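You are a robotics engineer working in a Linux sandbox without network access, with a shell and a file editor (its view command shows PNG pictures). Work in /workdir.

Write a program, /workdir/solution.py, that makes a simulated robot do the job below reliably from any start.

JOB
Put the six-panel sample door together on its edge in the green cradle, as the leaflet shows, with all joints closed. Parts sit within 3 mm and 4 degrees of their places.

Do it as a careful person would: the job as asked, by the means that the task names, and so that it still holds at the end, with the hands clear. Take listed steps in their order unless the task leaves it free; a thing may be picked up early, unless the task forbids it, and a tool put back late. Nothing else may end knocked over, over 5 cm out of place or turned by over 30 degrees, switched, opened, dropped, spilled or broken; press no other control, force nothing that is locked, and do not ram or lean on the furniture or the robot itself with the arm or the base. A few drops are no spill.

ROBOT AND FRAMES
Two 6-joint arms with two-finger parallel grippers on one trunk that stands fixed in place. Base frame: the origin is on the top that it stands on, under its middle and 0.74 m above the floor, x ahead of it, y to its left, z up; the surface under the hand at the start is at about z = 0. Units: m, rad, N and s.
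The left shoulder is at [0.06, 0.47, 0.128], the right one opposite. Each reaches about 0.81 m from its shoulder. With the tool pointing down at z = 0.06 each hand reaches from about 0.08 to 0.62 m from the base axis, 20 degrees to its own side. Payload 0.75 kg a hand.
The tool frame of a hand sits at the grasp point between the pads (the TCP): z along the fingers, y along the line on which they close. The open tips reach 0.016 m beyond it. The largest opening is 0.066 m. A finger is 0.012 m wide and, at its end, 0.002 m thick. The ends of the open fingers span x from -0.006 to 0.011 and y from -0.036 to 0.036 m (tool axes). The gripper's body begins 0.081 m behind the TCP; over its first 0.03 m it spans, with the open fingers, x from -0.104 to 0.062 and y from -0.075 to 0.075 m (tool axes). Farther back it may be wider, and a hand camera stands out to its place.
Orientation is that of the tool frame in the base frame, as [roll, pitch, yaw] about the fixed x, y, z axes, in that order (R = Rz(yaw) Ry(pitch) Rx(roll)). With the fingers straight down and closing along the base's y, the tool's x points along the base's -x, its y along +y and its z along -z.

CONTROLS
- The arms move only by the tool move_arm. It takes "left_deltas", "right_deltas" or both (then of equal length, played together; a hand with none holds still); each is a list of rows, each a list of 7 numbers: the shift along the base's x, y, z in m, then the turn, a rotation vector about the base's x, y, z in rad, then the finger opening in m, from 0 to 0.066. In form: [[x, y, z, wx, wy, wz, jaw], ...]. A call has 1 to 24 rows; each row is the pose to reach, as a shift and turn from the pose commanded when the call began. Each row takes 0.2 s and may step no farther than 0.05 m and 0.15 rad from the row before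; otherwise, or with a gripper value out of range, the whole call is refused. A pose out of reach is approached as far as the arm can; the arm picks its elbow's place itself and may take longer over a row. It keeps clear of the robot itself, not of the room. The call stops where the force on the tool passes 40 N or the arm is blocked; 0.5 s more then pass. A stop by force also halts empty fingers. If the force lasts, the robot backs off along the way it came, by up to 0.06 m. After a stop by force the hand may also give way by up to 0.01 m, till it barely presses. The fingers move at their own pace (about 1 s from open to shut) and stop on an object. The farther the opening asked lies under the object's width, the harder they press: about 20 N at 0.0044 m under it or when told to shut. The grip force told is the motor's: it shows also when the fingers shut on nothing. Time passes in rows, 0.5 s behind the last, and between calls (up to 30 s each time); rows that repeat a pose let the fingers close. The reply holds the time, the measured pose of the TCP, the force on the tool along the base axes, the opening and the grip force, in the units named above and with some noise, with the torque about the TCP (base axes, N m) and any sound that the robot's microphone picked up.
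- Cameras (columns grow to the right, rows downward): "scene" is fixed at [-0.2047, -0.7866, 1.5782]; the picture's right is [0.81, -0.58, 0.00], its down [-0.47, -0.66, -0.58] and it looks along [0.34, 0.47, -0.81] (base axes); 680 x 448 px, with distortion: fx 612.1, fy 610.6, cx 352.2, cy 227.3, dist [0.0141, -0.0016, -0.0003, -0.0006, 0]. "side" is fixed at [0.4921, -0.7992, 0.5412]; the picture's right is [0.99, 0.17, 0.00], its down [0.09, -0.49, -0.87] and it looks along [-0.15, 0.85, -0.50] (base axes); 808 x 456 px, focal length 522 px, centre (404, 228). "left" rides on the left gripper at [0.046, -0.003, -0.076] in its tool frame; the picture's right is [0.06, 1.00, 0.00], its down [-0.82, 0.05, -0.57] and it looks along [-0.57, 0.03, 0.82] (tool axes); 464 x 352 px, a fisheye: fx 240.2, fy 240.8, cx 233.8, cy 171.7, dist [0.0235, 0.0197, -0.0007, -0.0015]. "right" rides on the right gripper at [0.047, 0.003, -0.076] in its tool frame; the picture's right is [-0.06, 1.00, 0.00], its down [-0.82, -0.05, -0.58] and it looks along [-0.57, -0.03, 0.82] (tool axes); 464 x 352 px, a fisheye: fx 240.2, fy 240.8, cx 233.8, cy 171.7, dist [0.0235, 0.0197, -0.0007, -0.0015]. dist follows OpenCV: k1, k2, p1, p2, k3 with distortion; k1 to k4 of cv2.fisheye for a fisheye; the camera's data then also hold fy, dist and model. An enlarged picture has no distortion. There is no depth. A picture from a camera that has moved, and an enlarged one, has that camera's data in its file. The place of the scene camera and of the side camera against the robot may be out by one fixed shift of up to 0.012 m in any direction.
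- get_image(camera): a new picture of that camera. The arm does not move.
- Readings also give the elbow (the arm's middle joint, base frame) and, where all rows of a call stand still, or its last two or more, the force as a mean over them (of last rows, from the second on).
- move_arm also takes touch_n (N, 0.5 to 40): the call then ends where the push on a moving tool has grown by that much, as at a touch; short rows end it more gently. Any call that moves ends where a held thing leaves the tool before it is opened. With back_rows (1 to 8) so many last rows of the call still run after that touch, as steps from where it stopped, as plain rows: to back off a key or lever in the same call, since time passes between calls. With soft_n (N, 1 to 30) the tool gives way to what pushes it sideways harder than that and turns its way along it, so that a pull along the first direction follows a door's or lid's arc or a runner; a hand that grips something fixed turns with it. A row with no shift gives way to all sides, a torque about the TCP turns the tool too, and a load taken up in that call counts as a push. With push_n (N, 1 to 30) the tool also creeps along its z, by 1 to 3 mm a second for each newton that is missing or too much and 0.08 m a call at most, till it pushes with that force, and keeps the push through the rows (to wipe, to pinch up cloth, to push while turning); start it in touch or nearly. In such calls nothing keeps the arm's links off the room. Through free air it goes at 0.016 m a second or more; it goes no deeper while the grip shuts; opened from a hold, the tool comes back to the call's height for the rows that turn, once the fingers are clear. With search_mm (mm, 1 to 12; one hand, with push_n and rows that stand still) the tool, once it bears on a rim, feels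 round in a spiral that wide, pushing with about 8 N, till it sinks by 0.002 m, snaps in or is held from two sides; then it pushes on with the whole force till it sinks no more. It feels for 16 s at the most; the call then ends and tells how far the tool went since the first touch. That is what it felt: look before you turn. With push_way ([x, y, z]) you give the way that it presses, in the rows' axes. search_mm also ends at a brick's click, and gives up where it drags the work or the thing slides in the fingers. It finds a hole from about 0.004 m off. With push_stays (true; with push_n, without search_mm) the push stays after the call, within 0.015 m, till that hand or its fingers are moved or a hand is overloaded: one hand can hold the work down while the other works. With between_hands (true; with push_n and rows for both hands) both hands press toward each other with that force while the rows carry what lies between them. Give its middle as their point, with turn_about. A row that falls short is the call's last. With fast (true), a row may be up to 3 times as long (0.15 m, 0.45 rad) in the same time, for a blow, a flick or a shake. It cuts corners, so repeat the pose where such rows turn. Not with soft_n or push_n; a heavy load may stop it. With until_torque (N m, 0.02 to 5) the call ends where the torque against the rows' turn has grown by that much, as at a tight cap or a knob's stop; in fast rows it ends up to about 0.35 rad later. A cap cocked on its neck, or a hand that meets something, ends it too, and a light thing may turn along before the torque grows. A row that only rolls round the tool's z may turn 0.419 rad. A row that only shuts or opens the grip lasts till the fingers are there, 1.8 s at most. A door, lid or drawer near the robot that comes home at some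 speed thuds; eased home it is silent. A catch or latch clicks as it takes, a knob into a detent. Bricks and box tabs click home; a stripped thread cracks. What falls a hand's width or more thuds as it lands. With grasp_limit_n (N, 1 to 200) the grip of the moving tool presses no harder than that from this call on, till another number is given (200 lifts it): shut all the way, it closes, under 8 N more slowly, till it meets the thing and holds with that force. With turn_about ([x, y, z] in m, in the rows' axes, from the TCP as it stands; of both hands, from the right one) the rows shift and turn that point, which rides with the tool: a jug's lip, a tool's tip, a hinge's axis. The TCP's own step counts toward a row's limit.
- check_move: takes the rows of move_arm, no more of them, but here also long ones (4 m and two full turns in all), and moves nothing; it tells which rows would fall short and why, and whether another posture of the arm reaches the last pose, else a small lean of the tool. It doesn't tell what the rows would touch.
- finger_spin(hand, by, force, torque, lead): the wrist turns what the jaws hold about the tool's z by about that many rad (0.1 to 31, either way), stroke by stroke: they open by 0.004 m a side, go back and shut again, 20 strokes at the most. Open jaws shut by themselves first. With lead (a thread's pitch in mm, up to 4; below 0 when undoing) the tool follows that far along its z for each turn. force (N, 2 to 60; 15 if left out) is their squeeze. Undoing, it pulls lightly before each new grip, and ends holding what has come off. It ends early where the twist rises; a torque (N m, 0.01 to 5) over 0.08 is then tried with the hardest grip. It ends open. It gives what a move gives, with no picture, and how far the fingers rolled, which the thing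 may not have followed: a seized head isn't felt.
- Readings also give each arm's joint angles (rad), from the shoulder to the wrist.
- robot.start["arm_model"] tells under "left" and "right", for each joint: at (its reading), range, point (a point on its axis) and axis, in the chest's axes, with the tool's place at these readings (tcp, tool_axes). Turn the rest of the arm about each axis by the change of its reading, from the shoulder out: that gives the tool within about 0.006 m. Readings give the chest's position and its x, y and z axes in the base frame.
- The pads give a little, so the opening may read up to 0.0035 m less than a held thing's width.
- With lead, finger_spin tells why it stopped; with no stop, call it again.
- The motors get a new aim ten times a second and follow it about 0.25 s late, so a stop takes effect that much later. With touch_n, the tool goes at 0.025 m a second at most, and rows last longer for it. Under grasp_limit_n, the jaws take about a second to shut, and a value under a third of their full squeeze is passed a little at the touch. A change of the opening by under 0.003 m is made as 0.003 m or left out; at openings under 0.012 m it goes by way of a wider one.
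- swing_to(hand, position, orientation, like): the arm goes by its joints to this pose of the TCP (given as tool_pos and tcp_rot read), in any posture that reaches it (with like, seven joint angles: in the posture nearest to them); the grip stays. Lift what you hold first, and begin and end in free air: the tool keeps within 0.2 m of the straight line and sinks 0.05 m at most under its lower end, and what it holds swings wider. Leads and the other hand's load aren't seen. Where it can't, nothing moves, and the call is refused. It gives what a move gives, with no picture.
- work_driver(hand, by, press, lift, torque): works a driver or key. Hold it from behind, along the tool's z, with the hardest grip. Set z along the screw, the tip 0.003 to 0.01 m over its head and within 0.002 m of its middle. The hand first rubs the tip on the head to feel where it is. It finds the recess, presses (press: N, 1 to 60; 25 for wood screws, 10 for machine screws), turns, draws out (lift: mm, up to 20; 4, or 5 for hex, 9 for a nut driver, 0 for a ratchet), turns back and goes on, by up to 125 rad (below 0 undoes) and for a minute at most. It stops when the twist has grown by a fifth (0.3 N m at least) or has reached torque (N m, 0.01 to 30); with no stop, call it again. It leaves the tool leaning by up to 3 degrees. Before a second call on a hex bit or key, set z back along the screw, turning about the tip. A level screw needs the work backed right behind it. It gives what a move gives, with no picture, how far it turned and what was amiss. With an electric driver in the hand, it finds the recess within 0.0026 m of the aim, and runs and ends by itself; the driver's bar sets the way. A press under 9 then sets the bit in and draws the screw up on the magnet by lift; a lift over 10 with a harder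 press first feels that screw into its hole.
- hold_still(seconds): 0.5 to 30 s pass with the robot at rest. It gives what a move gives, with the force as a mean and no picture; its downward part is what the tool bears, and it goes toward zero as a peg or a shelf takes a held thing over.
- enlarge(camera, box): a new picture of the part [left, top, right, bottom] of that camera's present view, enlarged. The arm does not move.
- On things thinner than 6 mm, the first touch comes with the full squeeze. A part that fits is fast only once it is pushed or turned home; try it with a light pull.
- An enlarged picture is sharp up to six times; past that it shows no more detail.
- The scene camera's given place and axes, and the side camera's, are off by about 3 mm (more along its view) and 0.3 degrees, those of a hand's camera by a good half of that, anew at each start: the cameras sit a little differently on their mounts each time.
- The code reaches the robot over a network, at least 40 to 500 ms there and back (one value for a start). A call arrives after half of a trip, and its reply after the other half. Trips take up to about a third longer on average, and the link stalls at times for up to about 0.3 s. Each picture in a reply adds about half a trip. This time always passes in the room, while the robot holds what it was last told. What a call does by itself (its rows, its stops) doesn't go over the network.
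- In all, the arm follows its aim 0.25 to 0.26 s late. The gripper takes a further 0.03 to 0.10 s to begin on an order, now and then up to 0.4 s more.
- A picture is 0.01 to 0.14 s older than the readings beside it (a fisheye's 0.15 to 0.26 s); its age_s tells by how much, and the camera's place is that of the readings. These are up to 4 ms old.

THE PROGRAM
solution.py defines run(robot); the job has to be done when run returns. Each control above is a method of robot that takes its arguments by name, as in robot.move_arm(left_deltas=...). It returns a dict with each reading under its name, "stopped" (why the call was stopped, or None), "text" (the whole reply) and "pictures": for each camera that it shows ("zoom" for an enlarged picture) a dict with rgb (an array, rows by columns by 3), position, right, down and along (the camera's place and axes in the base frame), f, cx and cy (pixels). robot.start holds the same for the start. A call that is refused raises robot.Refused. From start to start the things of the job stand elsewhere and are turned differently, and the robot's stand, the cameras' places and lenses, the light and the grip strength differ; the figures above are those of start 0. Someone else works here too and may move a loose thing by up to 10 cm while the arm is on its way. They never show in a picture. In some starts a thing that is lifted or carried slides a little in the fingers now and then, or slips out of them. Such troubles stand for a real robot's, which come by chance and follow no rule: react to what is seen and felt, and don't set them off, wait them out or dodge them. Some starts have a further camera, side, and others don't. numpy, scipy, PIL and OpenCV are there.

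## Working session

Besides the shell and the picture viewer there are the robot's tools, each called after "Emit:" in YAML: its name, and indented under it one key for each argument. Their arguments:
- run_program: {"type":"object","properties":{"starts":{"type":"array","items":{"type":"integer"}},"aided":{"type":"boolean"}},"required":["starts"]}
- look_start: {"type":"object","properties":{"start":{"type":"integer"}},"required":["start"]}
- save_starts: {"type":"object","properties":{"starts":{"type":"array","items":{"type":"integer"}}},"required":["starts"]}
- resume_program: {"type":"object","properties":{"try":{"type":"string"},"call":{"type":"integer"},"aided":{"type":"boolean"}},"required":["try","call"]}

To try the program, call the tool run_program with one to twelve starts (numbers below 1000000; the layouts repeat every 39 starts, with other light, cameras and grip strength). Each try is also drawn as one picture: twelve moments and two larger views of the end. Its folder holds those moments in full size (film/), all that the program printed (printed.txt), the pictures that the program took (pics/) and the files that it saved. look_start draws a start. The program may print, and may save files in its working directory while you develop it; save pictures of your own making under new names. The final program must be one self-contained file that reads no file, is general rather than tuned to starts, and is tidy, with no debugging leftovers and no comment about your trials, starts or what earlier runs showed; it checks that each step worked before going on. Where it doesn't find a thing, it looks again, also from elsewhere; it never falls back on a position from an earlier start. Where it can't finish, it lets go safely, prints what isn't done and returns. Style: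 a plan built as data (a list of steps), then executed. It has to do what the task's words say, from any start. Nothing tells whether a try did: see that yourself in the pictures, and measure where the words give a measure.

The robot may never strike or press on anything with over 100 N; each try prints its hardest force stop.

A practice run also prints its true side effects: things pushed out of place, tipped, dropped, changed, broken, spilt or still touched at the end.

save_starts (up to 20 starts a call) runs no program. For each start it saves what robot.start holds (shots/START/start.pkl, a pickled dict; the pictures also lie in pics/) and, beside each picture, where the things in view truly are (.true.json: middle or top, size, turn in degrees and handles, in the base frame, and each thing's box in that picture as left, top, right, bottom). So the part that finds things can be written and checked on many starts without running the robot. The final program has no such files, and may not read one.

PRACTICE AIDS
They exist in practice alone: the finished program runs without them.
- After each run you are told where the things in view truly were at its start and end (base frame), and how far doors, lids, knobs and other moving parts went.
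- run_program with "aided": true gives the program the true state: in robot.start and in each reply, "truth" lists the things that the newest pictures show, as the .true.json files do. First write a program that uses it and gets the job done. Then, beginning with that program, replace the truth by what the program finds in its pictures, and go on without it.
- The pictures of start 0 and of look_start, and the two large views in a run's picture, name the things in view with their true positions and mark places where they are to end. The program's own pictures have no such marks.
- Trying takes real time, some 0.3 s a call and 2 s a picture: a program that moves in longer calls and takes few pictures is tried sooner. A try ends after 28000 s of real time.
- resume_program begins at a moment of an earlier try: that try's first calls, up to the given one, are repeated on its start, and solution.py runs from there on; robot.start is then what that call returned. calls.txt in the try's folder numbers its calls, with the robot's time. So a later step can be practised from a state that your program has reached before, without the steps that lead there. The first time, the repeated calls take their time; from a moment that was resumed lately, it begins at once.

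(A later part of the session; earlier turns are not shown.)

```bash
cd /workdir; cat src/90_bench.py src/92_take.py src/93_fit.py
```

```text
# ---------------------------------------------------------------- getting about and looking

UNSEEN = Boxes.around([block((100, 800), 600, (0, 80)), block((460, 800), 400, (0, 130)),
                       block((520, 800), 400, (0, 270))])       # kept clear of until the table has been seen


class Bench:
    """Both arms, the belief, and the parts that are in the door so far."""

    def __init__(self, robot):
        self.belief = Belief(robot.start)
        self.arms = {hand: Arm(robot, self.belief, hand) for hand in HANDS}
        self.placed = {}
        self.unseen = [UNSEEN]

    @property
    def door(self):
        return next(thing for thing in self.belief.things if thing.kind == "cradle")

    def loose_parts(self, kind=None):
        return [thing for thing in self.belief.things
                if thing.kind in PARTS and thing not in self.placed.values() and kind in (None, thing.kind)]

    def goal(self, step):
        """A step's place, shifted as far as the parts that guide it in stand off theirs."""
        goal = self.door.frame @ step.place
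        shifts = [np.zeros(3)] * (not step.mates)
        for mate in (self.placed[name] for name in step.mates):
            meant = self.door.frame @ mate.place
            joint = carry(inverse(meant), goal[:3, 3] + step.gates[-1].height * EZ)
            joint = np.clip(joint, mate.shape.low, mate.shape.high)
            shifts.append(carry(mate.frame, joint) - carry(meant, joint))
        return shifted(goal, np.mean(shifts, axis=0) * [1, 1, 0])

    def steady(self):
        """Rails that nothing pushes on stand upright in their places."""
        for thing in self.placed.values():
            if family(thing.kind) == "rail":
                self.belief.put(thing, self.door, thing.place, SEATED["rail"])

    def planner(self, step, part):
        return Planner(self.belief, part, self.goal(step), np.array([gate.height for gate in step.gates]))

    def space(self, hand, **options):
        return Space(self.belief, hand, also=self.unseen, **options)

    def nearer_hand(self, point):
        return min(HANDS, key=lambda hand: np.linalg.norm(self.belief.chain[hand].shoulder - point))

    def go(self, hand, angles):
        arm = self.arms[hand]
        corners = np.vstack([arm.angles, self.space(hand).route(angles)])
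        stopped = arm.follow(np.vstack([np.linspace(a, b, 12)[1:] for a, b in itertools.pairwise(corners)]))
        if stopped:
            raise Trouble(f"the {hand} arm was stopped on its way: {stopped}")

    def go_to(self, hand, tool):
        self.go(hand, self.belief.solve(hand, tool)[0])

    def park(self, hand):
        """Takes a hand out of the other's way."""
        side = 1 if hand == "left" else -1
        tools = [pose([x, side * y, z], DOWNWARD) for x in (0.36, 0.42) for y in (0.33, 0.39) for z in (0.2, 0.25)]
        angles, strain = self.belief.solve(hand, np.array(tools))
        best = angles[np.argmin(strain - 200 * self.space(hand, other_arm=False).present(angles))]
        if np.abs(best - self.arms[hand].angles).max() > 0.3:
            self.go(hand, best)

    def withdraw(self, hand):
        """Draws a hand straight away from what is near it: back, upward or in between."""
        arm, space = self.arms[hand], self.space(hand)

        def merit(goal):
            path = arm.line(goal)
            clearance = space.present(path)
            strain = self.belief.solve(hand, goal)[1]
            return clearance.min() * 10 + clearance[-1] - min(strain, 50) * MM

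        ways = unit(np.array([-arm.tool[:3, 2] * back + EZ * (1 - back) for back in (0, 0.4, 0.6, 1)]))
        arm.slide(max((shifted(arm.tool, way * far) for way in ways for far in (0.03, 0.065, 0.11)), key=merit), 0.5,
                  free=False)

    def back_off(self):
        for hand in HANDS:
            if self.space(hand).present(self.arms[hand].angles)[0] < 0.015:
                self.withdraw(hand)

    def face(self, hand, points, way, space=None, **options):
        """Brings a hand's camera to see some points. Tells whether it could."""
        for angles in (space or self.space(hand)).viewpoints(points, way, **options)[:3]:
            try:
                self.go(hand, angles)
                return True
            except NoWay:
                continue
        return False

    def face_door(self, hand, points, slant=0.25, space=None):
        """Brings a hand's camera before the door, looking at a slant toward the other arm's side."""
        way = self.door.frame[:3, 1] + [0, -slant * np.sign(self.belief.chain[hand].shoulder[1]), -0.45]
        return any(self.face(hand, points, way, space, within=within, far=(0.18, far))
                   for within, far in ((13, 0.32), (25, 0.38), (40, 0.45)))

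    def look(self, hand, points=None):
        return self.belief.see(self.arms[hand].picture(points))

    def look_at(self, hand, part):
        """Takes in a new picture, which has to show a part and its loose neighbours where they are believed to be."""
        for thing, share in self.look(hand).items():
            near = np.linalg.norm(gap(self.belief.frame(thing), self.belief.frame(part))[:3]) < 0.15
            if share < (0.45 if thing is part else 0.2 * (near and thing in self.loose_parts())):
                raise Lost(thing)


def near_piece(kind, frame, hand, around=0.0):
    """Corners around a part, or around a stile's end on a hand's side."""
    corners = SHAPES[kind].corners.copy()
    if kind == "stile":
        side = np.sign(frame[1, 0]) * (1 if hand == "left" else -1)
        corners[:, 0] = side * (0.145 + 0.055 * np.sign(corners[:, 0]))
    return np.maximum(carry(frame, corners + np.sign(corners - corners.mean(0)) * [around, 0, around]), [-9, -9, 0.015])


# ---------------------------------------------------------------- taking parts

def choose_part(bench, step):
    """The part for a step that is in the door's way, or else the easiest to fit, and how to take it."""
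    door = Boxes.around([block(205, 20, (0, 300))]).at(bench.door.frame)
    for _ in range(5):
        best, chosen, parts = Choice(np.inf), None, bench.loose_parts(step.kind)
        parts = [part for part in parts if part.shape.boxes.at(part.frame).clearance(door)[0] < 0] or parts
        for part in parts:
            if find_groove(bench, part):
                planner = bench.planner(step, part)
                for hand in HANDS:
                    choice = planner.choose(hand, planner.picks(hand, part.frame), best)
                    if choice is not best:
                        best, chosen = choice, part
        if chosen:
            return chosen, best
        push, part = min(((bench.planner(step, part).shove(), part) for part in parts),
                         key=lambda pair: pair[0].cost, default=(Shove(np.inf), None))
        if not push.hand:
            break
        shove(bench, part, push)
        relocate(bench, step, part)
    raise Trouble(f"no {step.kind} lies so that it can be taken and fitted")


def shove(bench, part, push):
    """Pushes a part over the table with the fingertips."""
    arm = bench.arms[push.hand]
    bench.park(other(push.hand))
    bench.go_to(push.hand, shifted(part.frame @ push.tool, BACK * EZ))
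    bench.look_at(push.hand, part)
    arm.set_jaw(0)
    start = part.frame @ push.tool
    arm.slide(shifted(start, 0.02 * EZ))
    arm.settle(shifted(start, 0.02 * EZ), spread(2, 3), pose(TIP))
    arm.slide(start, 0.3, free=False)
    arm.slide(shifted(start, (push.slack + push.far) * push.way), 0.2, free=False)
    arm.slide(shifted(arm.tool, 0.06 * EZ - 0.01 * push.way), free=False)
    part.frame = shifted(part.frame, push.far * push.way)


def straddle(bench, hand, part, tool):
    """For jaws hardly wider than a part: one finger eases it along, so that the other comes down just beside it."""
    def leaning(way, out, degrees):
        tip = carry(tool, TIP) + way * WIDE / 2
        return pose(tip + out * way) @ spin(unit(np.cross(EZ, way)), degrees) @ pose(-tip) @ tool

    def room(way):
        angles, strain = bench.belief.solve(hand, leaning(way, 4 * MM, 11))
        return bench.space(hand, without=[part]).present(angles)[0] - min(strain, 50) * MM

    way = max(tool[:3, 1], -tool[:3, 1], key=room)
    for up, out, degrees, pace in ((20, 4, 11, 0.4), (0, 4, 11, 0.2), (0, -2.5, 11, 0.06), (0, -5, 0, 0.12)):
        bench.arms[hand].slide(shifted(leaning(way, out * MM, degrees), up * MM * EZ), pace, free=False)
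    part.frame = shifted(part.frame, -4 * MM * way)
    bench.belief.loosen_thing(part, spread((2, 2, 0.3), (0.5, 0.5, 2)))


def grasp(bench, hand, part, grip):
    """Closes in on a part by sight and shuts the jaws on it."""
    arm, belief = bench.arms[hand], bench.belief

    def target(back):
        return drawn_back(belief.frame(part) @ grip.frame, back)

    arm.set_jaw(WIDE)
    bench.go_to(hand, target(BACK + 0.02))
    belief.loosen_thing(part, spread((2.5, 2.5, 0.3), (0.5, 0.5, 1)))
    bench.look_at(hand, part)
    arm.set_jaw(grip.width + JAW_ROOM)
    try:
        arm.slide(target(0.028), 0.6)
        bench.look_at(hand, part)
        arm.settle(target(0.024), spread(2, 1.5), pose(PAD))
        if is_tight(grip.width):
            straddle(bench, hand, part, target(0))
        else:
            arm.slide(target(0), 0.3, free=False)
        bench.look_at(hand, part)
        if np.linalg.norm(gap(target(0), arm.tool)[:3]) > 6 * MM:
            raise Lost(part)
        arm.settle(target(0), spread(1.5, 1.5), pose(PAD), tries=2)
        arm.set_jaw(0)
        if abs(arm.opening - grip.width) > 3.5 * MM:
            raise Lost(part)
    except Lost:
        arm.set_jaw(grip.width + JAW_ROOM)
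        arm.slide(drawn_back(arm.tool, BACK + 0.02), free=False)
        raise
    belief.note_grasp(part, hand)


def let_go(bench, hand):
    arm = bench.arms[hand]
    arm.set_jaw(arm.opening + JAW_ROOM)
    bench.withdraw(hand)


def check_held(bench, part):
    """Sees how far a part has slid in the fingers."""
    bench.belief.loosen_grip(part, 1, 2)
    bench.look(part.holder)


def pick(bench, part, choice):
    arm = bench.arms[choice.hand]
    bench.park(other(choice.hand))
    grasp(bench, choice.hand, part, choice.grip)
    for _ in range(5):
        if stopped := arm.slide(shifted(arm.tool, BACK * EZ), free=False):
            raise Trouble(f"the {part.kind} cannot be lifted: {stopped}")
        if bench.space(choice.hand).present(arm.angles)[0] > 4 * MM:
            break
    check_held(bench, part)


def hand_over(bench, part, choice):
    giver, taker = part.holder, other(part.holder)
    bench.park(taker)
    bench.go_to(giver, choice.meeting @ inverse(part.frame))
    check_held(bench, part)
    grasp(bench, taker, part, choice.next_grip)
    let_go(bench, giver)
    check_held(bench, part)
    bench.park(giver)


def bring_to_hand(bench, step, part):
    """Hands a part over until it is held so that it can be fitted. Failing that, lays it down to be taken anew."""
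    for _ in range(4):
        choice = bench.planner(step, part).choose(part.holder, present_grip(part), Choice(np.inf), AS_HELD)
        if choice.hand is None:
            break
        if choice.meeting is None:
            return
        hand_over(bench, part, choice)
    put_down(bench, part)
    raise Trouble(f"the {step.name} is not held so that it can be fitted")


def put_down(bench, part):
    """Lays a held part on a free spot of the table."""
    hand, belief = part.holder, bench.belief
    places = belief.random.uniform([0.15, -0.5], [0.65, 0.5], (4000, 2))
    frames = pose(MM * EZ) @ resting_poses(belief.random, part.kind, places)
    angles, strain = belief.solve(hand, frames @ inverse(part.frame))
    others = surroundings(belief, [thing for thing in belief.things if thing is not part])
    room = bench.space(hand, other_arm=False).clearance(angles, belief.opening[hand] + JAW_ROOM)
    cost = strain + tightness(room, 2 * MM) + 50 * frames[:, 2, 3] + tightness(part.shape.boxes.at(frames).clearance(others), 0.02)
    if cost.min() == np.inf:
        raise Trouble(f"there is no free spot for the {part.kind}")
    bench.park(other(hand))
    bench.go_to(hand, shifted(frames[cost.argmin()], BACK * EZ) @ inverse(part.frame))
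    check_held(bench, part)
    bench.arms[hand].slide(frames[cost.argmin()] @ inverse(part.frame), 0.2, free=False)
    belief.hand_to(part, None)
    belief.loosen_thing(part, spread((2, 2, 1), 2))
    let_go(bench, hand)


# ---------------------------------------------------------------- fitting parts

# How far a part that is down in its place may lie off it.
SEATED = {"stile": spread((0.3, 0.3, 0.25), (0.6, 0.06, 0.1)), "rail": spread((0.5, 0.8, 0.3), (0.7, 0.3, 1)),
          "muntin": spread((0.6, 0.8, 0.4), (2, 0.4, 0.6)), "panel": spread((1, 0.8, 0.8), (1, 0.6, 0.6))}


class Aim:
    """Learns from hits and misses by how much the pictures mislead along the door's x and y."""
    ERRORS = np.linspace(-4, 4, 41) * MM

    def __init__(self):
        odds = np.exp(-0.5 * (self.ERRORS / (0.9 * MM)) ** 2) + 0.02
        self.odds = np.outer(odds, odds)

    def chances(self, gates, axis, offsets, blur):
        """For each error along an axis, the chance of passing some gates with these seen offsets."""
        play = min(gate.play[axis] for gate in gates)
        return ndtr((play - np.abs(offsets[:, None] - self.ERRORS)) / blur)

    def best(self, gates):
        x, y = (self.chances(gates, axis, self.ERRORS, 0.7 * MM) for axis in (0, 1))
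        chances = x @ self.odds @ y.T
        return self.ERRORS[list(np.unravel_index(chances.argmax(), chances.shape))]

    def note(self, gate, offsets, passed):
        chances = np.outer(*(self.chances([gate], axis, offsets[:, axis], 0.5 * MM).min(0) for axis in (0, 1)))
        self.odds *= chances + 0.01 if passed else 1 - 0.8 * chances


class Fitting:
    """Lowers a held part into the door while the other hand's camera watches."""

    def __init__(self, bench, step, part):
        self.bench, self.belief, self.step, self.part = bench, bench.belief, step, part
        self.hand, self.watcher, self.arm = part.holder, other(part.holder), bench.arms[part.holder]
        self.turned = bench.planner(step, part).best_fits(self.hand, present_grip(part), AS_HELD)[1][0]
        self.axes, self.top = bench.door.frame[:3, :3], step.gates[0].height
        self.aim = Aim()

    def tool_at(self, rise, aside=(0, 0), tilt=0.0):
        goal = moved(self.bench.goal(self.step), np.r_[self.axes @ [*aside, rise], tilt * self.axes[:, 1]])
        return goal @ self.turned @ inverse(self.part.frame)

    def headroom(self):
        """How far above the door the arm can hold the part."""
        heights = np.linspace(AS_HELD.above, PLANNED.above, 5)
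        strain = self.belief.solve(self.hand, np.array([self.tool_at(self.top + height) for height in heights]))[1]
        return heights[np.isfinite(strain)].max(initial=heights[0])

    def offsets(self):
        """How far both lower corners of the part are from their goals, in the door's axes."""
        goal = self.bench.goal(self.step)
        corners = goal[:3, 3] + [[-1, 0, -1], [1, 0, -1]] * self.part.shape.high @ self.axes.T
        return (carry(self.belief.frame(self.part) @ inverse(goal @ self.turned), corners) - corners) @ self.axes

    def gates_ahead(self):
        height = self.offsets()[:, 2].max()
        return [gate for gate in self.step.gates if gate.height <= height + 2.5 * MM]

    def lowest(self):
        """How far down the hand can go with the part as it sits in the fingers now."""
        grip = present_grip(self.part)
        planner = self.bench.planner(self.step, self.part)
        return planner.fits(self.hand, self.turned @ grip.frame, grip.width, AS_HELD)[1][0]

    def joints(self):
        """Points around where the part meets the door, as far as the watcher can see that."""
        points = near_piece(self.part.kind, self.bench.goal(self.step), self.watcher, 0.012)
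        points = points[np.argsort(points[:, 2])[:4]]
        return np.vstack([points + (self.top + 0.025) * EZ, points + (self.step.gates[-1].height + 0.002) * EZ])

    def observe(self):
        piece = near_piece(self.part.kind, self.belief.frame(self.part), self.watcher)
        self.bench.look(self.watcher, np.vstack([piece, self.joints()]))
        self.bench.look(self.hand)

    def press_to(self, rise, aside, pace):
        """Moves the part where it may touch the door, and sees what has come of it."""
        self.arm.slide(self.tool_at(rise, aside), pace, free=False)
        self.belief.loosen_grip(self.part, 0.7, 2.5)
        for thing in self.bench.placed.values():
            if family(thing.kind) == "rail":
                foot = shifted(self.bench.door.frame @ thing.place, -SHOULDER * MM * EZ)
                self.belief.loosen_thing(thing, spread((0.15, 0.1, 0.05), (0.3, 0.3, 0.1)), foot)
        self.observe()

    def lift_clear(self, height):
        """Raises the part out of the door, whose rails then stand upright again."""
        self.arm.slide(shifted(self.arm.tool, max(self.top + height - self.offsets()[:, 2].min(), 0) * EZ), 0.2, free=False)
        self.belief.loosen_grip(self.part, 0.7, 2.5)
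        self.bench.steady()

    def approach(self):
        bench = self.bench
        bench.park(self.watcher)
        bench.go_to(self.hand, self.tool_at(self.top + self.headroom()))
        check_held(bench, self.part)
        tools = np.array([self.tool_at(rise) for rise in (self.top, min(self.lowest(), self.top))])
        postures = self.belief.solve(self.hand, tools)[0]
        later = self.belief.copy()
        later.angles[self.hand] = postures[0]
        space = Space(later, self.watcher)
        space.avoid(self.hand, np.vstack([self.arm.angles, postures]))
        head_on = abs(self.belief.camera(self.hand)[:3, 2] @ self.axes[:, 1]) > 0.6
        bench.face_door(self.watcher, self.joints(), 1.1 if head_on else 0.25, space)
        self.belief.loosen_grip(self.part, 1.5, 2)
        self.observe()
        self.arm.slide(self.tool_at(self.top + 0.01))
        self.observe()

    def toe_in(self, gate, aside):
        """Dips one end past a gate and eases the rail on that side away with it, so that the other end is free."""
        for rise, along, dip in ((5.5, -0.8, 3), (0, -0.8, 3), (0, 2.3, 3), (-3.5, 2, 0)):
            self.arm.slide(self.tool_at(gate.height + rise * MM, aside + [gate.lead * along * MM, 0],
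                                        gate.lead * dip * MM / self.part.shape.high[0]), 0.06, free=False)

    def stroke(self, gates):
        """Lines the part up above some gates and lowers it past them. Tells whether it got through."""
        rise, half, aside = gates[0].height + 0.003, self.part.shape.high, self.aim.best(gates)
        if self.offsets()[:, 2].min() < rise - 0.002:
            self.press_to(rise + 0.002, aside, 0.2)
        within = np.clip(0.5 * np.min([gate.play for gate in gates], axis=0), 0.8 * MM, 1.2 * MM)
        within = np.r_[within[::-1], 2 * MM, np.minimum(1.1 * MM / half[[0, 2, 0]], 0.02)]
        focus = inverse(self.tool_at(0)) @ pose(self.bench.goal(self.step)[:3, 3] - half[2] * EZ)
        self.arm.settle(self.tool_at(rise, aside), within, focus)
        offsets = self.offsets()
        if gates[0].lead:
            self.toe_in(gates[0], aside)
        self.press_to(gates[-1].height - 0.0065, aside, 0.06)
        ahead = [gate.height for gate in self.gates_ahead()]
        for gate in gates:
            self.aim.note(gate, offsets, gate.height not in ahead)
            if gate.height in ahead:
                return False
        return True

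    def thread(self):
        """Works the part past all gates. After every second miss it starts anew, for it may be wedged."""
        misses = 0
        while ahead := self.gates_ahead():
            if misses == 8 or self.lowest() == np.inf:
                self.lift_clear(self.headroom())
                raise Trouble(f"the {self.step.name} does not go in")
            if not self.stroke([gate for gate in ahead if gate.height > ahead[0].height - 0.008]):
                misses += 1
                if misses % 2 == 0:
                    self.lift_clear(0.006)
                    self.observe()

    def run(self):
        self.approach()
        self.thread()
        aside = np.clip(self.offsets()[:, :2].mean(0), -MM, MM)
        self.press_to(min(self.lowest(), self.offsets()[:, 2].min()) or -0.004, aside, 0.15)
        self.belief.hand_to(self.part, None)
        let_go(self.bench, self.hand)
        self.part.place = self.step.place @ self.turned
        self.bench.park(self.hand)


def is_seated(bench, part, watcher):
    """Looks whether a part is down in its place; from other spots too, if a picture leaves doubt."""
    def piece(hand, around=0.0):
        return near_piece(part.kind, bench.door.frame @ part.place, hand, around)

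    def seen_down(hand):
        bench.belief.put(part, bench.door, shifted(part.place, 3 * MM * EZ), spread((0.7, 0.5, 4), (0.7, 1.2, 0.5)))
        support = bench.look(hand, piece(hand, 0.005)).get(part, 0)
        return support > 0.55 and np.abs(near_piece(part.kind, part.frame, hand) - piece(hand))[:, 2].max() < 2 * MM

    bench.steady()
    for hand in [watcher, other(watcher)][:1 + (part.kind == "stile")]:
        for attempt in range(hand != watcher, 4):
            if attempt:
                bench.park(other(hand))
                bench.face_door(hand, piece(hand, 0.005))
            if seen_down(hand):
                break
        else:
            return False
    return True
```

```bash
cd /workdir; cat src/70_search.py
```

```text
# ---------------------------------------------------------------- finding things on the table

CELL = 3 * MM       # of maps of the table
COARSE = 4          # pixels
MAP_X, MAP_Y = np.arange(-0.03, 0.86, CELL), np.arange(-0.70, 0.70, CELL)
HALF_TURNS = [np.eye(4), spin(EZ, 180), spin(EX, 180), spin(EY, 180)]
ALIKE = {"stile": HALF_TURNS[:2], "end rail": HALF_TURNS[::2]}      # turns that change nothing; all four if not listed
FLAT, UPRIGHT = [spin(EX, -90)], [np.eye(4)]
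RESTING = {"stile": FLAT + UPRIGHT + [spin(EX, 180)], "rail": FLAT + [spin(EY, 90), spin(EY, -90)],
           "muntin": UPRIGHT + FLAT, "panel": FLAT + UPRIGHT}       # the first is how they are laid out
LYING = {"stile": spread((3, 0.1, 3), (0.1, 4, 0.1)), "rail": spread((3, 0.1, 3), (0.1, 4, 0.1)),
         "muntin": spread((3, 3, 0.1), (0.1, 0.1, 4))}      # how well a map tells their poses then, in their own axes
FILLINGS = sorted(set(itertools.permutations(["small panel", "large panel", "large panel"])))       # of a rest


def family(kind):
    return kind.split()[-1]


def alike(kind):
    return ALIKE.get(kind, HALF_TURNS)


class View:
    """A picture kept with the readings that go with it, and what its colours suggest."""

    def __init__(self, belief, picture):
        self.picture, self.angles, self.opening = picture, dict(belief.angles), dict(belief.opening)
        logs = np.log(cv2.resize(picture.rgb, None, fx=0.5, fy=0.5, interpolation=cv2.INTER_AREA))
        self.lit = (logs.max(2) > np.log(62)).astype(np.float32)
        grey = (self.lit > 0) & (np.abs(logs[..., 0] - logs[..., 2]) < 0.35) & (logs[..., 1] < logs[..., ::2].mean(2))
        red, green, blue = np.moveaxis(logs - np.median(logs[grey] if grey.any() else logs[0], axis=0), 2, 0)
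        glare = ramp(logs[..., 0], np.log(240), np.log(252))
        wood = ramp(red - blue + 0.15 * glare, 0.3, 0.5) * ramp(red - green + 0.25 * glare, 0.06, 0.14)
        reddish = ramp((red - green) / np.maximum(red - blue, 0.1), 0.43, 0.51)
        self.signs = {"wood": wood, OAK: wood * (1 - reddish), WALNUT: wood * reddish,
                      "green": ramp(green - (red + blue) / 2, 0.13, 0.22),
                      "paper": ramp(red + 2 * (red - blue), 0.1, 0.4) * ramp(blue, -0.05, 0.05),
                      "wall": np.clip(green - (red + blue) / 2, 0, 0.1)}

    def recall(self, belief):
        """Sets a belief's arms to where they were when the picture was taken."""
        belief.set_arms(self.angles, self.opening)
        return belief

    def expected(self, belief):
        """The camera's pose, and coarse pictures of the depth, the body and the material that it should see."""
        then, picture = self.recall(belief.copy()), self.picture
        camera = then.camera(picture.hand)
        pixels = np.stack(np.meshgrid(*[np.arange(size // COARSE) for size in picture.size]), 2) * COARSE + 1.5
        rays = picture.rays(pixels.reshape(-1, 2)) @ camera[:3, :3].T
        hits = cast_scene(then.bodies(picture.hand), camera[:3, 3], rays)[:3]
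        return camera, *(hit.reshape(pixels.shape[:2]).astype(np.float32) for hit in hits)


def ramp(value, low, high):
    return np.clip((value - low) / (high - low), 0, 1)


def map_cells(height):
    return np.stack(np.broadcast_arrays(MAP_X[:, None], MAP_Y, height), 2)


def resting_poses(random, kind, places):
    """Poses in which a part lies on the table at some places, any way up and turned at random."""
    ways = [(way @ turned)[:3, :3] for way in RESTING[family(kind)] for turned in HALF_TURNS]
    yaws = Rotation.from_rotvec(random.uniform(0, 2 * np.pi, (len(places), 1)) * EZ)
    axes = yaws.as_matrix() @ random.choice(ways, len(places))
    return poses(np.c_[places[:, :2], np.abs(axes[:, 2]) @ SHAPES[kind].high], axes)


class Outlines:
    """Where some views show a sort of wood although the belief holds none there, and where they do not."""

    def __init__(self, belief, views, wood):
        self.belief, self.layers = belief, []
        for view in views:
            camera, depth, _, material = view.expected(belief)
            odds = cv2.resize((2 * view.signs[wood] - 1) * view.lit, depth.shape[::-1], interpolation=cv2.INTER_AREA)
            odds[np.isin(material, (PAPER, ROOM)) & (odds > 0)] *= 0.2      # the leaflet has pictures of wood
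            odds[cv2.dilate(np.isin(material, (wood, ROBOT)).astype(np.uint8), np.ones((3, 3))) > 0] = 0
            self.layers.append((view.picture, camera, np.pad(depth, 1), np.pad(odds, 1)))

    def odds(self, points):
        """For each view its camera's place, and how much it speaks for the wood at these points, from -1 to 1."""
        for picture, camera, depth, odds in self.layers:
            local = carry(inverse(camera), points)
            local[..., 2] = np.maximum(local[..., 2], 1e-4)
            cell = np.clip((picture.project(local) + 0.5) / COARSE + 1, 0, np.array(depth.shape[::-1]) - 1).astype(int)
            cell = cell[..., 1], cell[..., 0]
            yield camera[:3, 3], odds[cell] * (local[..., 2] < depth[cell] + 4 * MM)

    def occupancy(self, points):
        odds = np.array([odds for _, odds in self.odds(points)])
        return odds.sum(0) / (np.abs(odds).sum(0) + 0.5)

    def cover(self, shape, frames):
        """For each pose of a shape, the area that speaks for it less that against it, and both together."""
        points, facings = (vectors @ frames[:, :3, :3].transpose(0, 2, 1) for vectors in shape.skin)
        total = np.zeros((2, len(frames)))
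        for eye, odds in self.odds(points + frames[:, None, :3, 3]):
            areas = odds * np.maximum((facings * unit(eye - frames[:, None, :3, 3])).sum(2), 0)
            total += areas.sum(1), np.abs(areas).sum(1)
        return total

    def spots(self):
        """Where there seems to be such wood, the largest spots first."""
        heights = np.array([0.008, 0.025, 0.05, 0.08])
        occupancy = np.array([self.occupancy(map_cells(height)) - height for height in heights])
        wood = cv2.morphologyEx((occupancy.max(0) > 0.4).astype(np.uint8), cv2.MORPH_OPEN, np.ones((3, 3)))
        count, labels = cv2.connectedComponents(wood)
        worth, cells = np.maximum(occupancy.max(0), 0) ** 4, map_cells(heights[occupancy.argmax(0)])
        order = 1 + np.argsort(-np.bincount(labels.ravel(), worth.ravel(), count)[1:])
        return [np.average(cells[labels == label], 0, worth[labels == label]) for label in order[:6]]

    def likely_poses(self, kind, spot):
        """A few poses of a part near a spot that cover the wood best and go through nothing, from a random search."""
        shape, random, solid = SHAPES[kind], self.belief.random, surroundings(self.belief, self.belief.things)

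        def merit(frames):
            sunk = -shape.boxes.at(frames).clearance(solid, 0.0)
            below = np.abs(frames[:, 2, :3]) @ shape.high - frames[:, 2, 3]
            return self.cover(shape, frames)[0] * (1 - ramp(sunk, 0.009, 0.025)) * (1 - ramp(below, 0.002, 0.02))

        places = spot + random.normal(0, 0.033, (6000, 3))
        places = random.choice(places[np.argsort(-self.occupancy(places))[:250]], 4000)
        frames = np.vstack([resting_poses(random, kind, places[:1500]), random_poses(random, places[1500:])])
        merits = merit(frames)
        for keep, size in zip((120, 80, 60, 40, 30, 20, 20, 12, 12, 12), np.geomspace(0.01, 0.0012, 10)):
            steps = random.normal(0, size, (1200, 6)) * (random.random((1200, 6)) < 0.6)
            steps[:keep] = 0
            steps = poses(steps[:, :3], Rotation.from_rotvec(steps[:, 3:] / shape.levers).as_matrix())
            brood = frames[np.argsort(-merits)[:keep]] @ steps.reshape(-1, keep, 4, 4)
            merits = merit(brood.reshape(-1, 4, 4)).reshape(-1, keep)
            frames, merits = brood[merits.argmax(0), np.arange(keep)], merits.max(0)
        chosen = []
        for frame in frames[np.argsort(-merits)]:
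            if all(shape.apart(frame @ turned, known) > 6 * MM for known in chosen for turned in HALF_TURNS):
                chosen.append(frame)
        return chosen[:3]


@dataclass
class Guess:
    kind: str
    frame: np.ndarray
    doubt: np.ndarray
    panels: tuple = ()      # in the slots of a rest

    def add_to(self, belief):
        thing = belief.add(self.kind, self.frame, self.doubt)
        for kind, slot in zip(self.panels, SLOTS):
            panel = belief.add(kind, self.frame, np.zeros(6))
            belief.put(panel, thing, pose([0, slot * MM, 0.042]), spread((2, 0.6, 0.3), (2, 0.3, 0.4)))
        return thing


class Search:
    """Finds what some views show and the belief does not hold yet."""

    def __init__(self, belief, views, missed=()):
        self.belief, self.views, self.prior = belief, views, belief.cov.copy()
        self.missed = list(missed)      # kinds and poses in which things may still be found

    def review(self):
        """Takes all views in anew, so that none counts twice, and forgets loose things that they do not bear out."""
        belief, known = self.belief, len(self.prior)
        angles, opening = dict(belief.angles), belief.opening
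        belief.cov[:known, :known] = self.prior
        self.prior = belief.cov.copy()
        supports = [view.recall(belief).see(view.picture) for view in self.views]
        belief.set_arms(angles, opening)
        for thing in list(belief.things):
            shares = [support[thing] for support in supports if thing in support]
            if thing.is_loose and not thing.holder and shares and np.mean(shares) < 0.55:
                self.missed.append((thing.kind, thing.frame))
                self.prior = without(self.prior, thing.rows)
                belief.remove(thing)

    def chart(self, sign, height):
        """A map of how much the views show a sign at some height where no known body hides the spot."""
        cells = map_cells(height)
        total, weight = np.zeros((2, *cells.shape[:2]))
        for view in self.views:
            camera, _, body, _ = view.expected(self.belief)
            bare = cv2.resize(cv2.erode((body < 0).astype(np.float32), np.ones((3, 3))), view.lit.shape[::-1])
            local = carry(inverse(camera), cells)
            local[..., 2] = np.maximum(local[..., 2], 1e-4)
            where = np.clip(view.picture.project(local) / 2 - 0.25, -9, 999).astype(np.float32)
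            worth = cv2.remap(bare * view.lit, where, None, cv2.INTER_LINEAR)
            worth *= (camera[2, 3] * 0.3 / ((cells - camera[:3, 3]) ** 2).sum(2)) ** 2
            total += worth * cv2.remap(view.signs[sign], where, None, cv2.INTER_LINEAR)
            weight += worth
        return (total / (weight + 0.01)).astype(np.float32), weight

    @staticmethod
    def match(chart, inside, around, yaws):
        """The best place for boxes inside which a map is high and around which it is low: (score, pose)."""
        reach = int(np.linalg.norm(np.abs(around.frames[:, :2, 3]) + around.half.max(1)[:, None], axis=1).max() / CELL) + 2
        best = (-1.0, np.eye(4))
        for yaw in yaws:
            masks = np.zeros((2, 2 * reach + 1, 2 * reach + 1), np.uint8)
            for mask, boxes in zip(masks, (inside, around)):
                for frame, half in zip(boxes.frames, boxes.half):
                    corners = carry(spin(EZ, yaw) @ frame, block(*half))[:, 1::-1] / CELL + reach
                    cv2.fillConvexPoly(mask, cv2.convexHull(np.round(corners * 16).astype(np.int32)), 1, shift=4)
            masks[1][masks[0] > 0] = 0
            scores = cv2.filter2D(chart, -1, masks[0] / masks[0].sum() - masks[1] / masks[1].sum(),
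                                  borderType=cv2.BORDER_CONSTANT)
            i, j = np.unravel_index(scores.argmax(), scores.shape)
            if scores[i, j] > best[0]:
                best = (scores[i, j], pose([MAP_X[i], MAP_Y[j], 0]) @ spin(EZ, yaw))
        return best

    def footprint(self, chart, kind, resting=np.eye(4), step=5):
        """The best match of a kind of thing that rests on the table this way up: (score, pose)."""
        shape = SHAPES[kind]
        resting = shifted(resting, -carry(resting, shape.corners)[:, 2].min() * EZ)
        boxes = shape.boxes.at(resting)
        score, frame = self.match(chart, Boxes(boxes.frames, boxes.half + 2 * MM),
                                  Boxes(boxes.frames, boxes.half + 14 * MM), np.arange(0, 180, step))
        return score, frame @ resting

    @staticmethod
    def wipe(chart, kind, frame):
        corners = carry(frame, SHAPES[kind].corners + np.sign(SHAPES[kind].corners) * 5 * MM)
        cells = np.round((corners[:, 1::-1] - [MAP_Y[0], MAP_X[0]]) / CELL).astype(np.int32)
        cv2.fillConvexPoly(chart, cv2.convexHull(cells), 0)

    def best_views(self, point, count):
        def size(view):
            camera = view.recall(self.belief.copy()).camera(view.picture.hand)
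            local = carry(inverse(camera), point)
            share = view.picture.project(local) / view.picture.size
            inside = local[2] > 0 and 0.03 < share.min() and share.max() < 0.97
            return inside * (1 if share[1] < 0.5 else 0.6) / np.linalg.norm(local)
        return sorted(self.views, key=size, reverse=True)[:count]

    def weigh(self, guess, views):
        """Fits a guess to the edges in some views. Gives how well they bear it out, and the guess as fitted."""
        trial = self.belief.copy()
        thing = guess.add_to(trial)
        wanted = range(len(self.belief.things), len(trial.things))
        for view in views:
            fit = view.recall(trial).fit(view.picture, wanted)
            if fit and max(fit.support.values(), default=0) > 0.4:
                trial.take(fit)
        fits = [view.recall(trial).fit(view.picture, wanted) for view in views]
        return sum(fit.merit for fit in fits if fit), replace(guess, frame=thing.frame)

    def add_best(self, weighed):
        merit, best = max(weighed, key=lambda pair: pair[0], default=(0, None))
        return best.add_to(self.belief) if merit > 0 else None

    def cradle(self):
        score, frame = self.footprint(self.chart("green", 0.012)[0], "cradle", step=3)
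        if score > 0.2:
            if frame[1, 0] > 0:     # its x points to the right
                frame = frame @ spin(EZ, 180)
            self.belief.add("cradle", frame, spread((15, 15, 0.1), (0.03, 0.03, 4)))

    def leaflet(self):
        chart = self.chart("paper", 0.002)[0]
        score, frame = self.match(chart, Boxes.around([block(208, (0, 10), 1)]),
                                  Boxes.around([block(225, (-14, 10), 1)]), np.arange(-150, -29, 2))
        if score > 0.2:
            self.belief.add("leaflet", frame @ pose([0, 0.097, 0]), spread((8, 8, 1), (1, 0.3, 1.5)))

    def walls(self):
        chart, weight = self.chart("wall", 0.0)
        for axis, marks, low in ((0, MAP_X, 0.72), (1, MAP_Y, 0.56)):
            profile = (chart * weight).sum(1 - axis) / (weight.sum(1 - axis) + 1e-6)
            rise = np.convolve(profile, [1] * 4 + [0] + [-1] * 4, "same") / 4 * (marks > low)
            if rise.max() > 0.01:
                self.belief.corner[axis] = marks[rise.argmax()] - 3 * MM

    def rests(self):
        """Finds the panel rests and what stands in each of their slots."""
        chart = self.chart("wood", 0.011)[0]
        while self.belief.lacking(["rest"]):
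            score, frame = self.footprint(chart, "rest")
            if score < 0.4:
                return
            self.wipe(chart, "rest", frame)
            views, doubt = self.best_views(frame[:3, 3], 4), spread((4, 4, 0.1), (0.1, 0.1, 3))
            self.add_best(self.weigh(Guess("rest", frame @ spin(EZ, yaw), doubt, panels), views)
                          for yaw in (0, 90) for panels in FILLINGS)

    def laid_out(self, *families):
        for name in families:
            if not any(family(thing.kind) == name for thing in self.belief.things):
                self.whole_family(name)

    def whole_family(self, name):
        """Finds all parts of a family that lie as they were laid out, or else none of them."""
        kinds = [kind for kind in PARTS if family(kind) == name]
        wanted, found = [kind for kind in kinds for _ in range(STOCK[kind])], []
        chart = self.chart("wood", 0.011)[0]

        def matches(chart):
            return [self.footprint(chart, kind, RESTING[name][0], 2 if name == "stile" else 6) for kind in kinds]

        while len(found) < len(wanted):
            (score, place), kind = max(zip(matches(chart), kinds), key=lambda match: match[0][0])
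            if score < 0.4:
                return
            near = np.hypot(MAP_X[:, None] - place[0, 3], MAP_Y - place[1, 3]) < SHAPES[kind].high.max() + 0.03
            views = self.best_views(place[:3, 3], 4)
            weighed = {kind: self.weigh(Guess(kind, frame, LYING[name]), views)
                       for kind, (_, frame) in zip(kinds, matches(chart * near))}
            self.wipe(chart, kind, place)
            merit, best = max(weighed.values(), key=lambda pair: pair[0])
            if merit > 0:
                self.wipe(chart, best.kind, best.frame)
                found.append(weighed)
        order = max(itertools.permutations(wanted), key=lambda order: sum(at[kind][0] for at, kind in zip(found, order)))
        for weighed, kind in zip(found, order):
            weighed[kind][1].add_to(self.belief)
        self.review()

    def fixtures(self):
        for kind, find in zip(FIXTURES, (self.cradle, self.leaflet, self.rests)):
            if self.belief.lacking([kind]):
                find()
                self.review()

    def stray(self, wood, spot):
        """Finds a part near a spot, however it lies. Tells whether it did."""
        views, weighed = self.best_views(spot, 5), []
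        outlines = Outlines(self.belief, views, wood)
        kinds = [kind for kind in MADE_OF[wood] if self.belief.count(kind, lambda thing: not thing.is_loose) < STOCK[kind]]
        guesses = [(kind, frame @ spin(EX, roll)) for kind in kinds for frame in outlines.likely_poses(kind, spot)
                   for roll in (0, 90)[:1 + (family(kind) == "muntin")]]        # its outline is much the same either way
        guesses += [(kind, frame) for kind, frame in self.missed
                    if kind in kinds and np.linalg.norm(frame[:3, 3] - spot) < 0.15]
        for kind, frame in guesses:
            doubt = np.r_[[2.5 * MM] * 3, np.minimum(3.5 * MM / SHAPES[kind].levers, 0.2)]
            merit, guess = self.weigh(Guess(kind, frame, doubt), views)
            net, total = outlines.cover(SHAPES[kind], guess.frame[None])[:, 0]
            if net > 0.3 * total + 1e-4:
                weighed.append((merit * net / total, guess))
        if part := self.add_best(weighed):
            self.review()
        return part in self.belief.things
```

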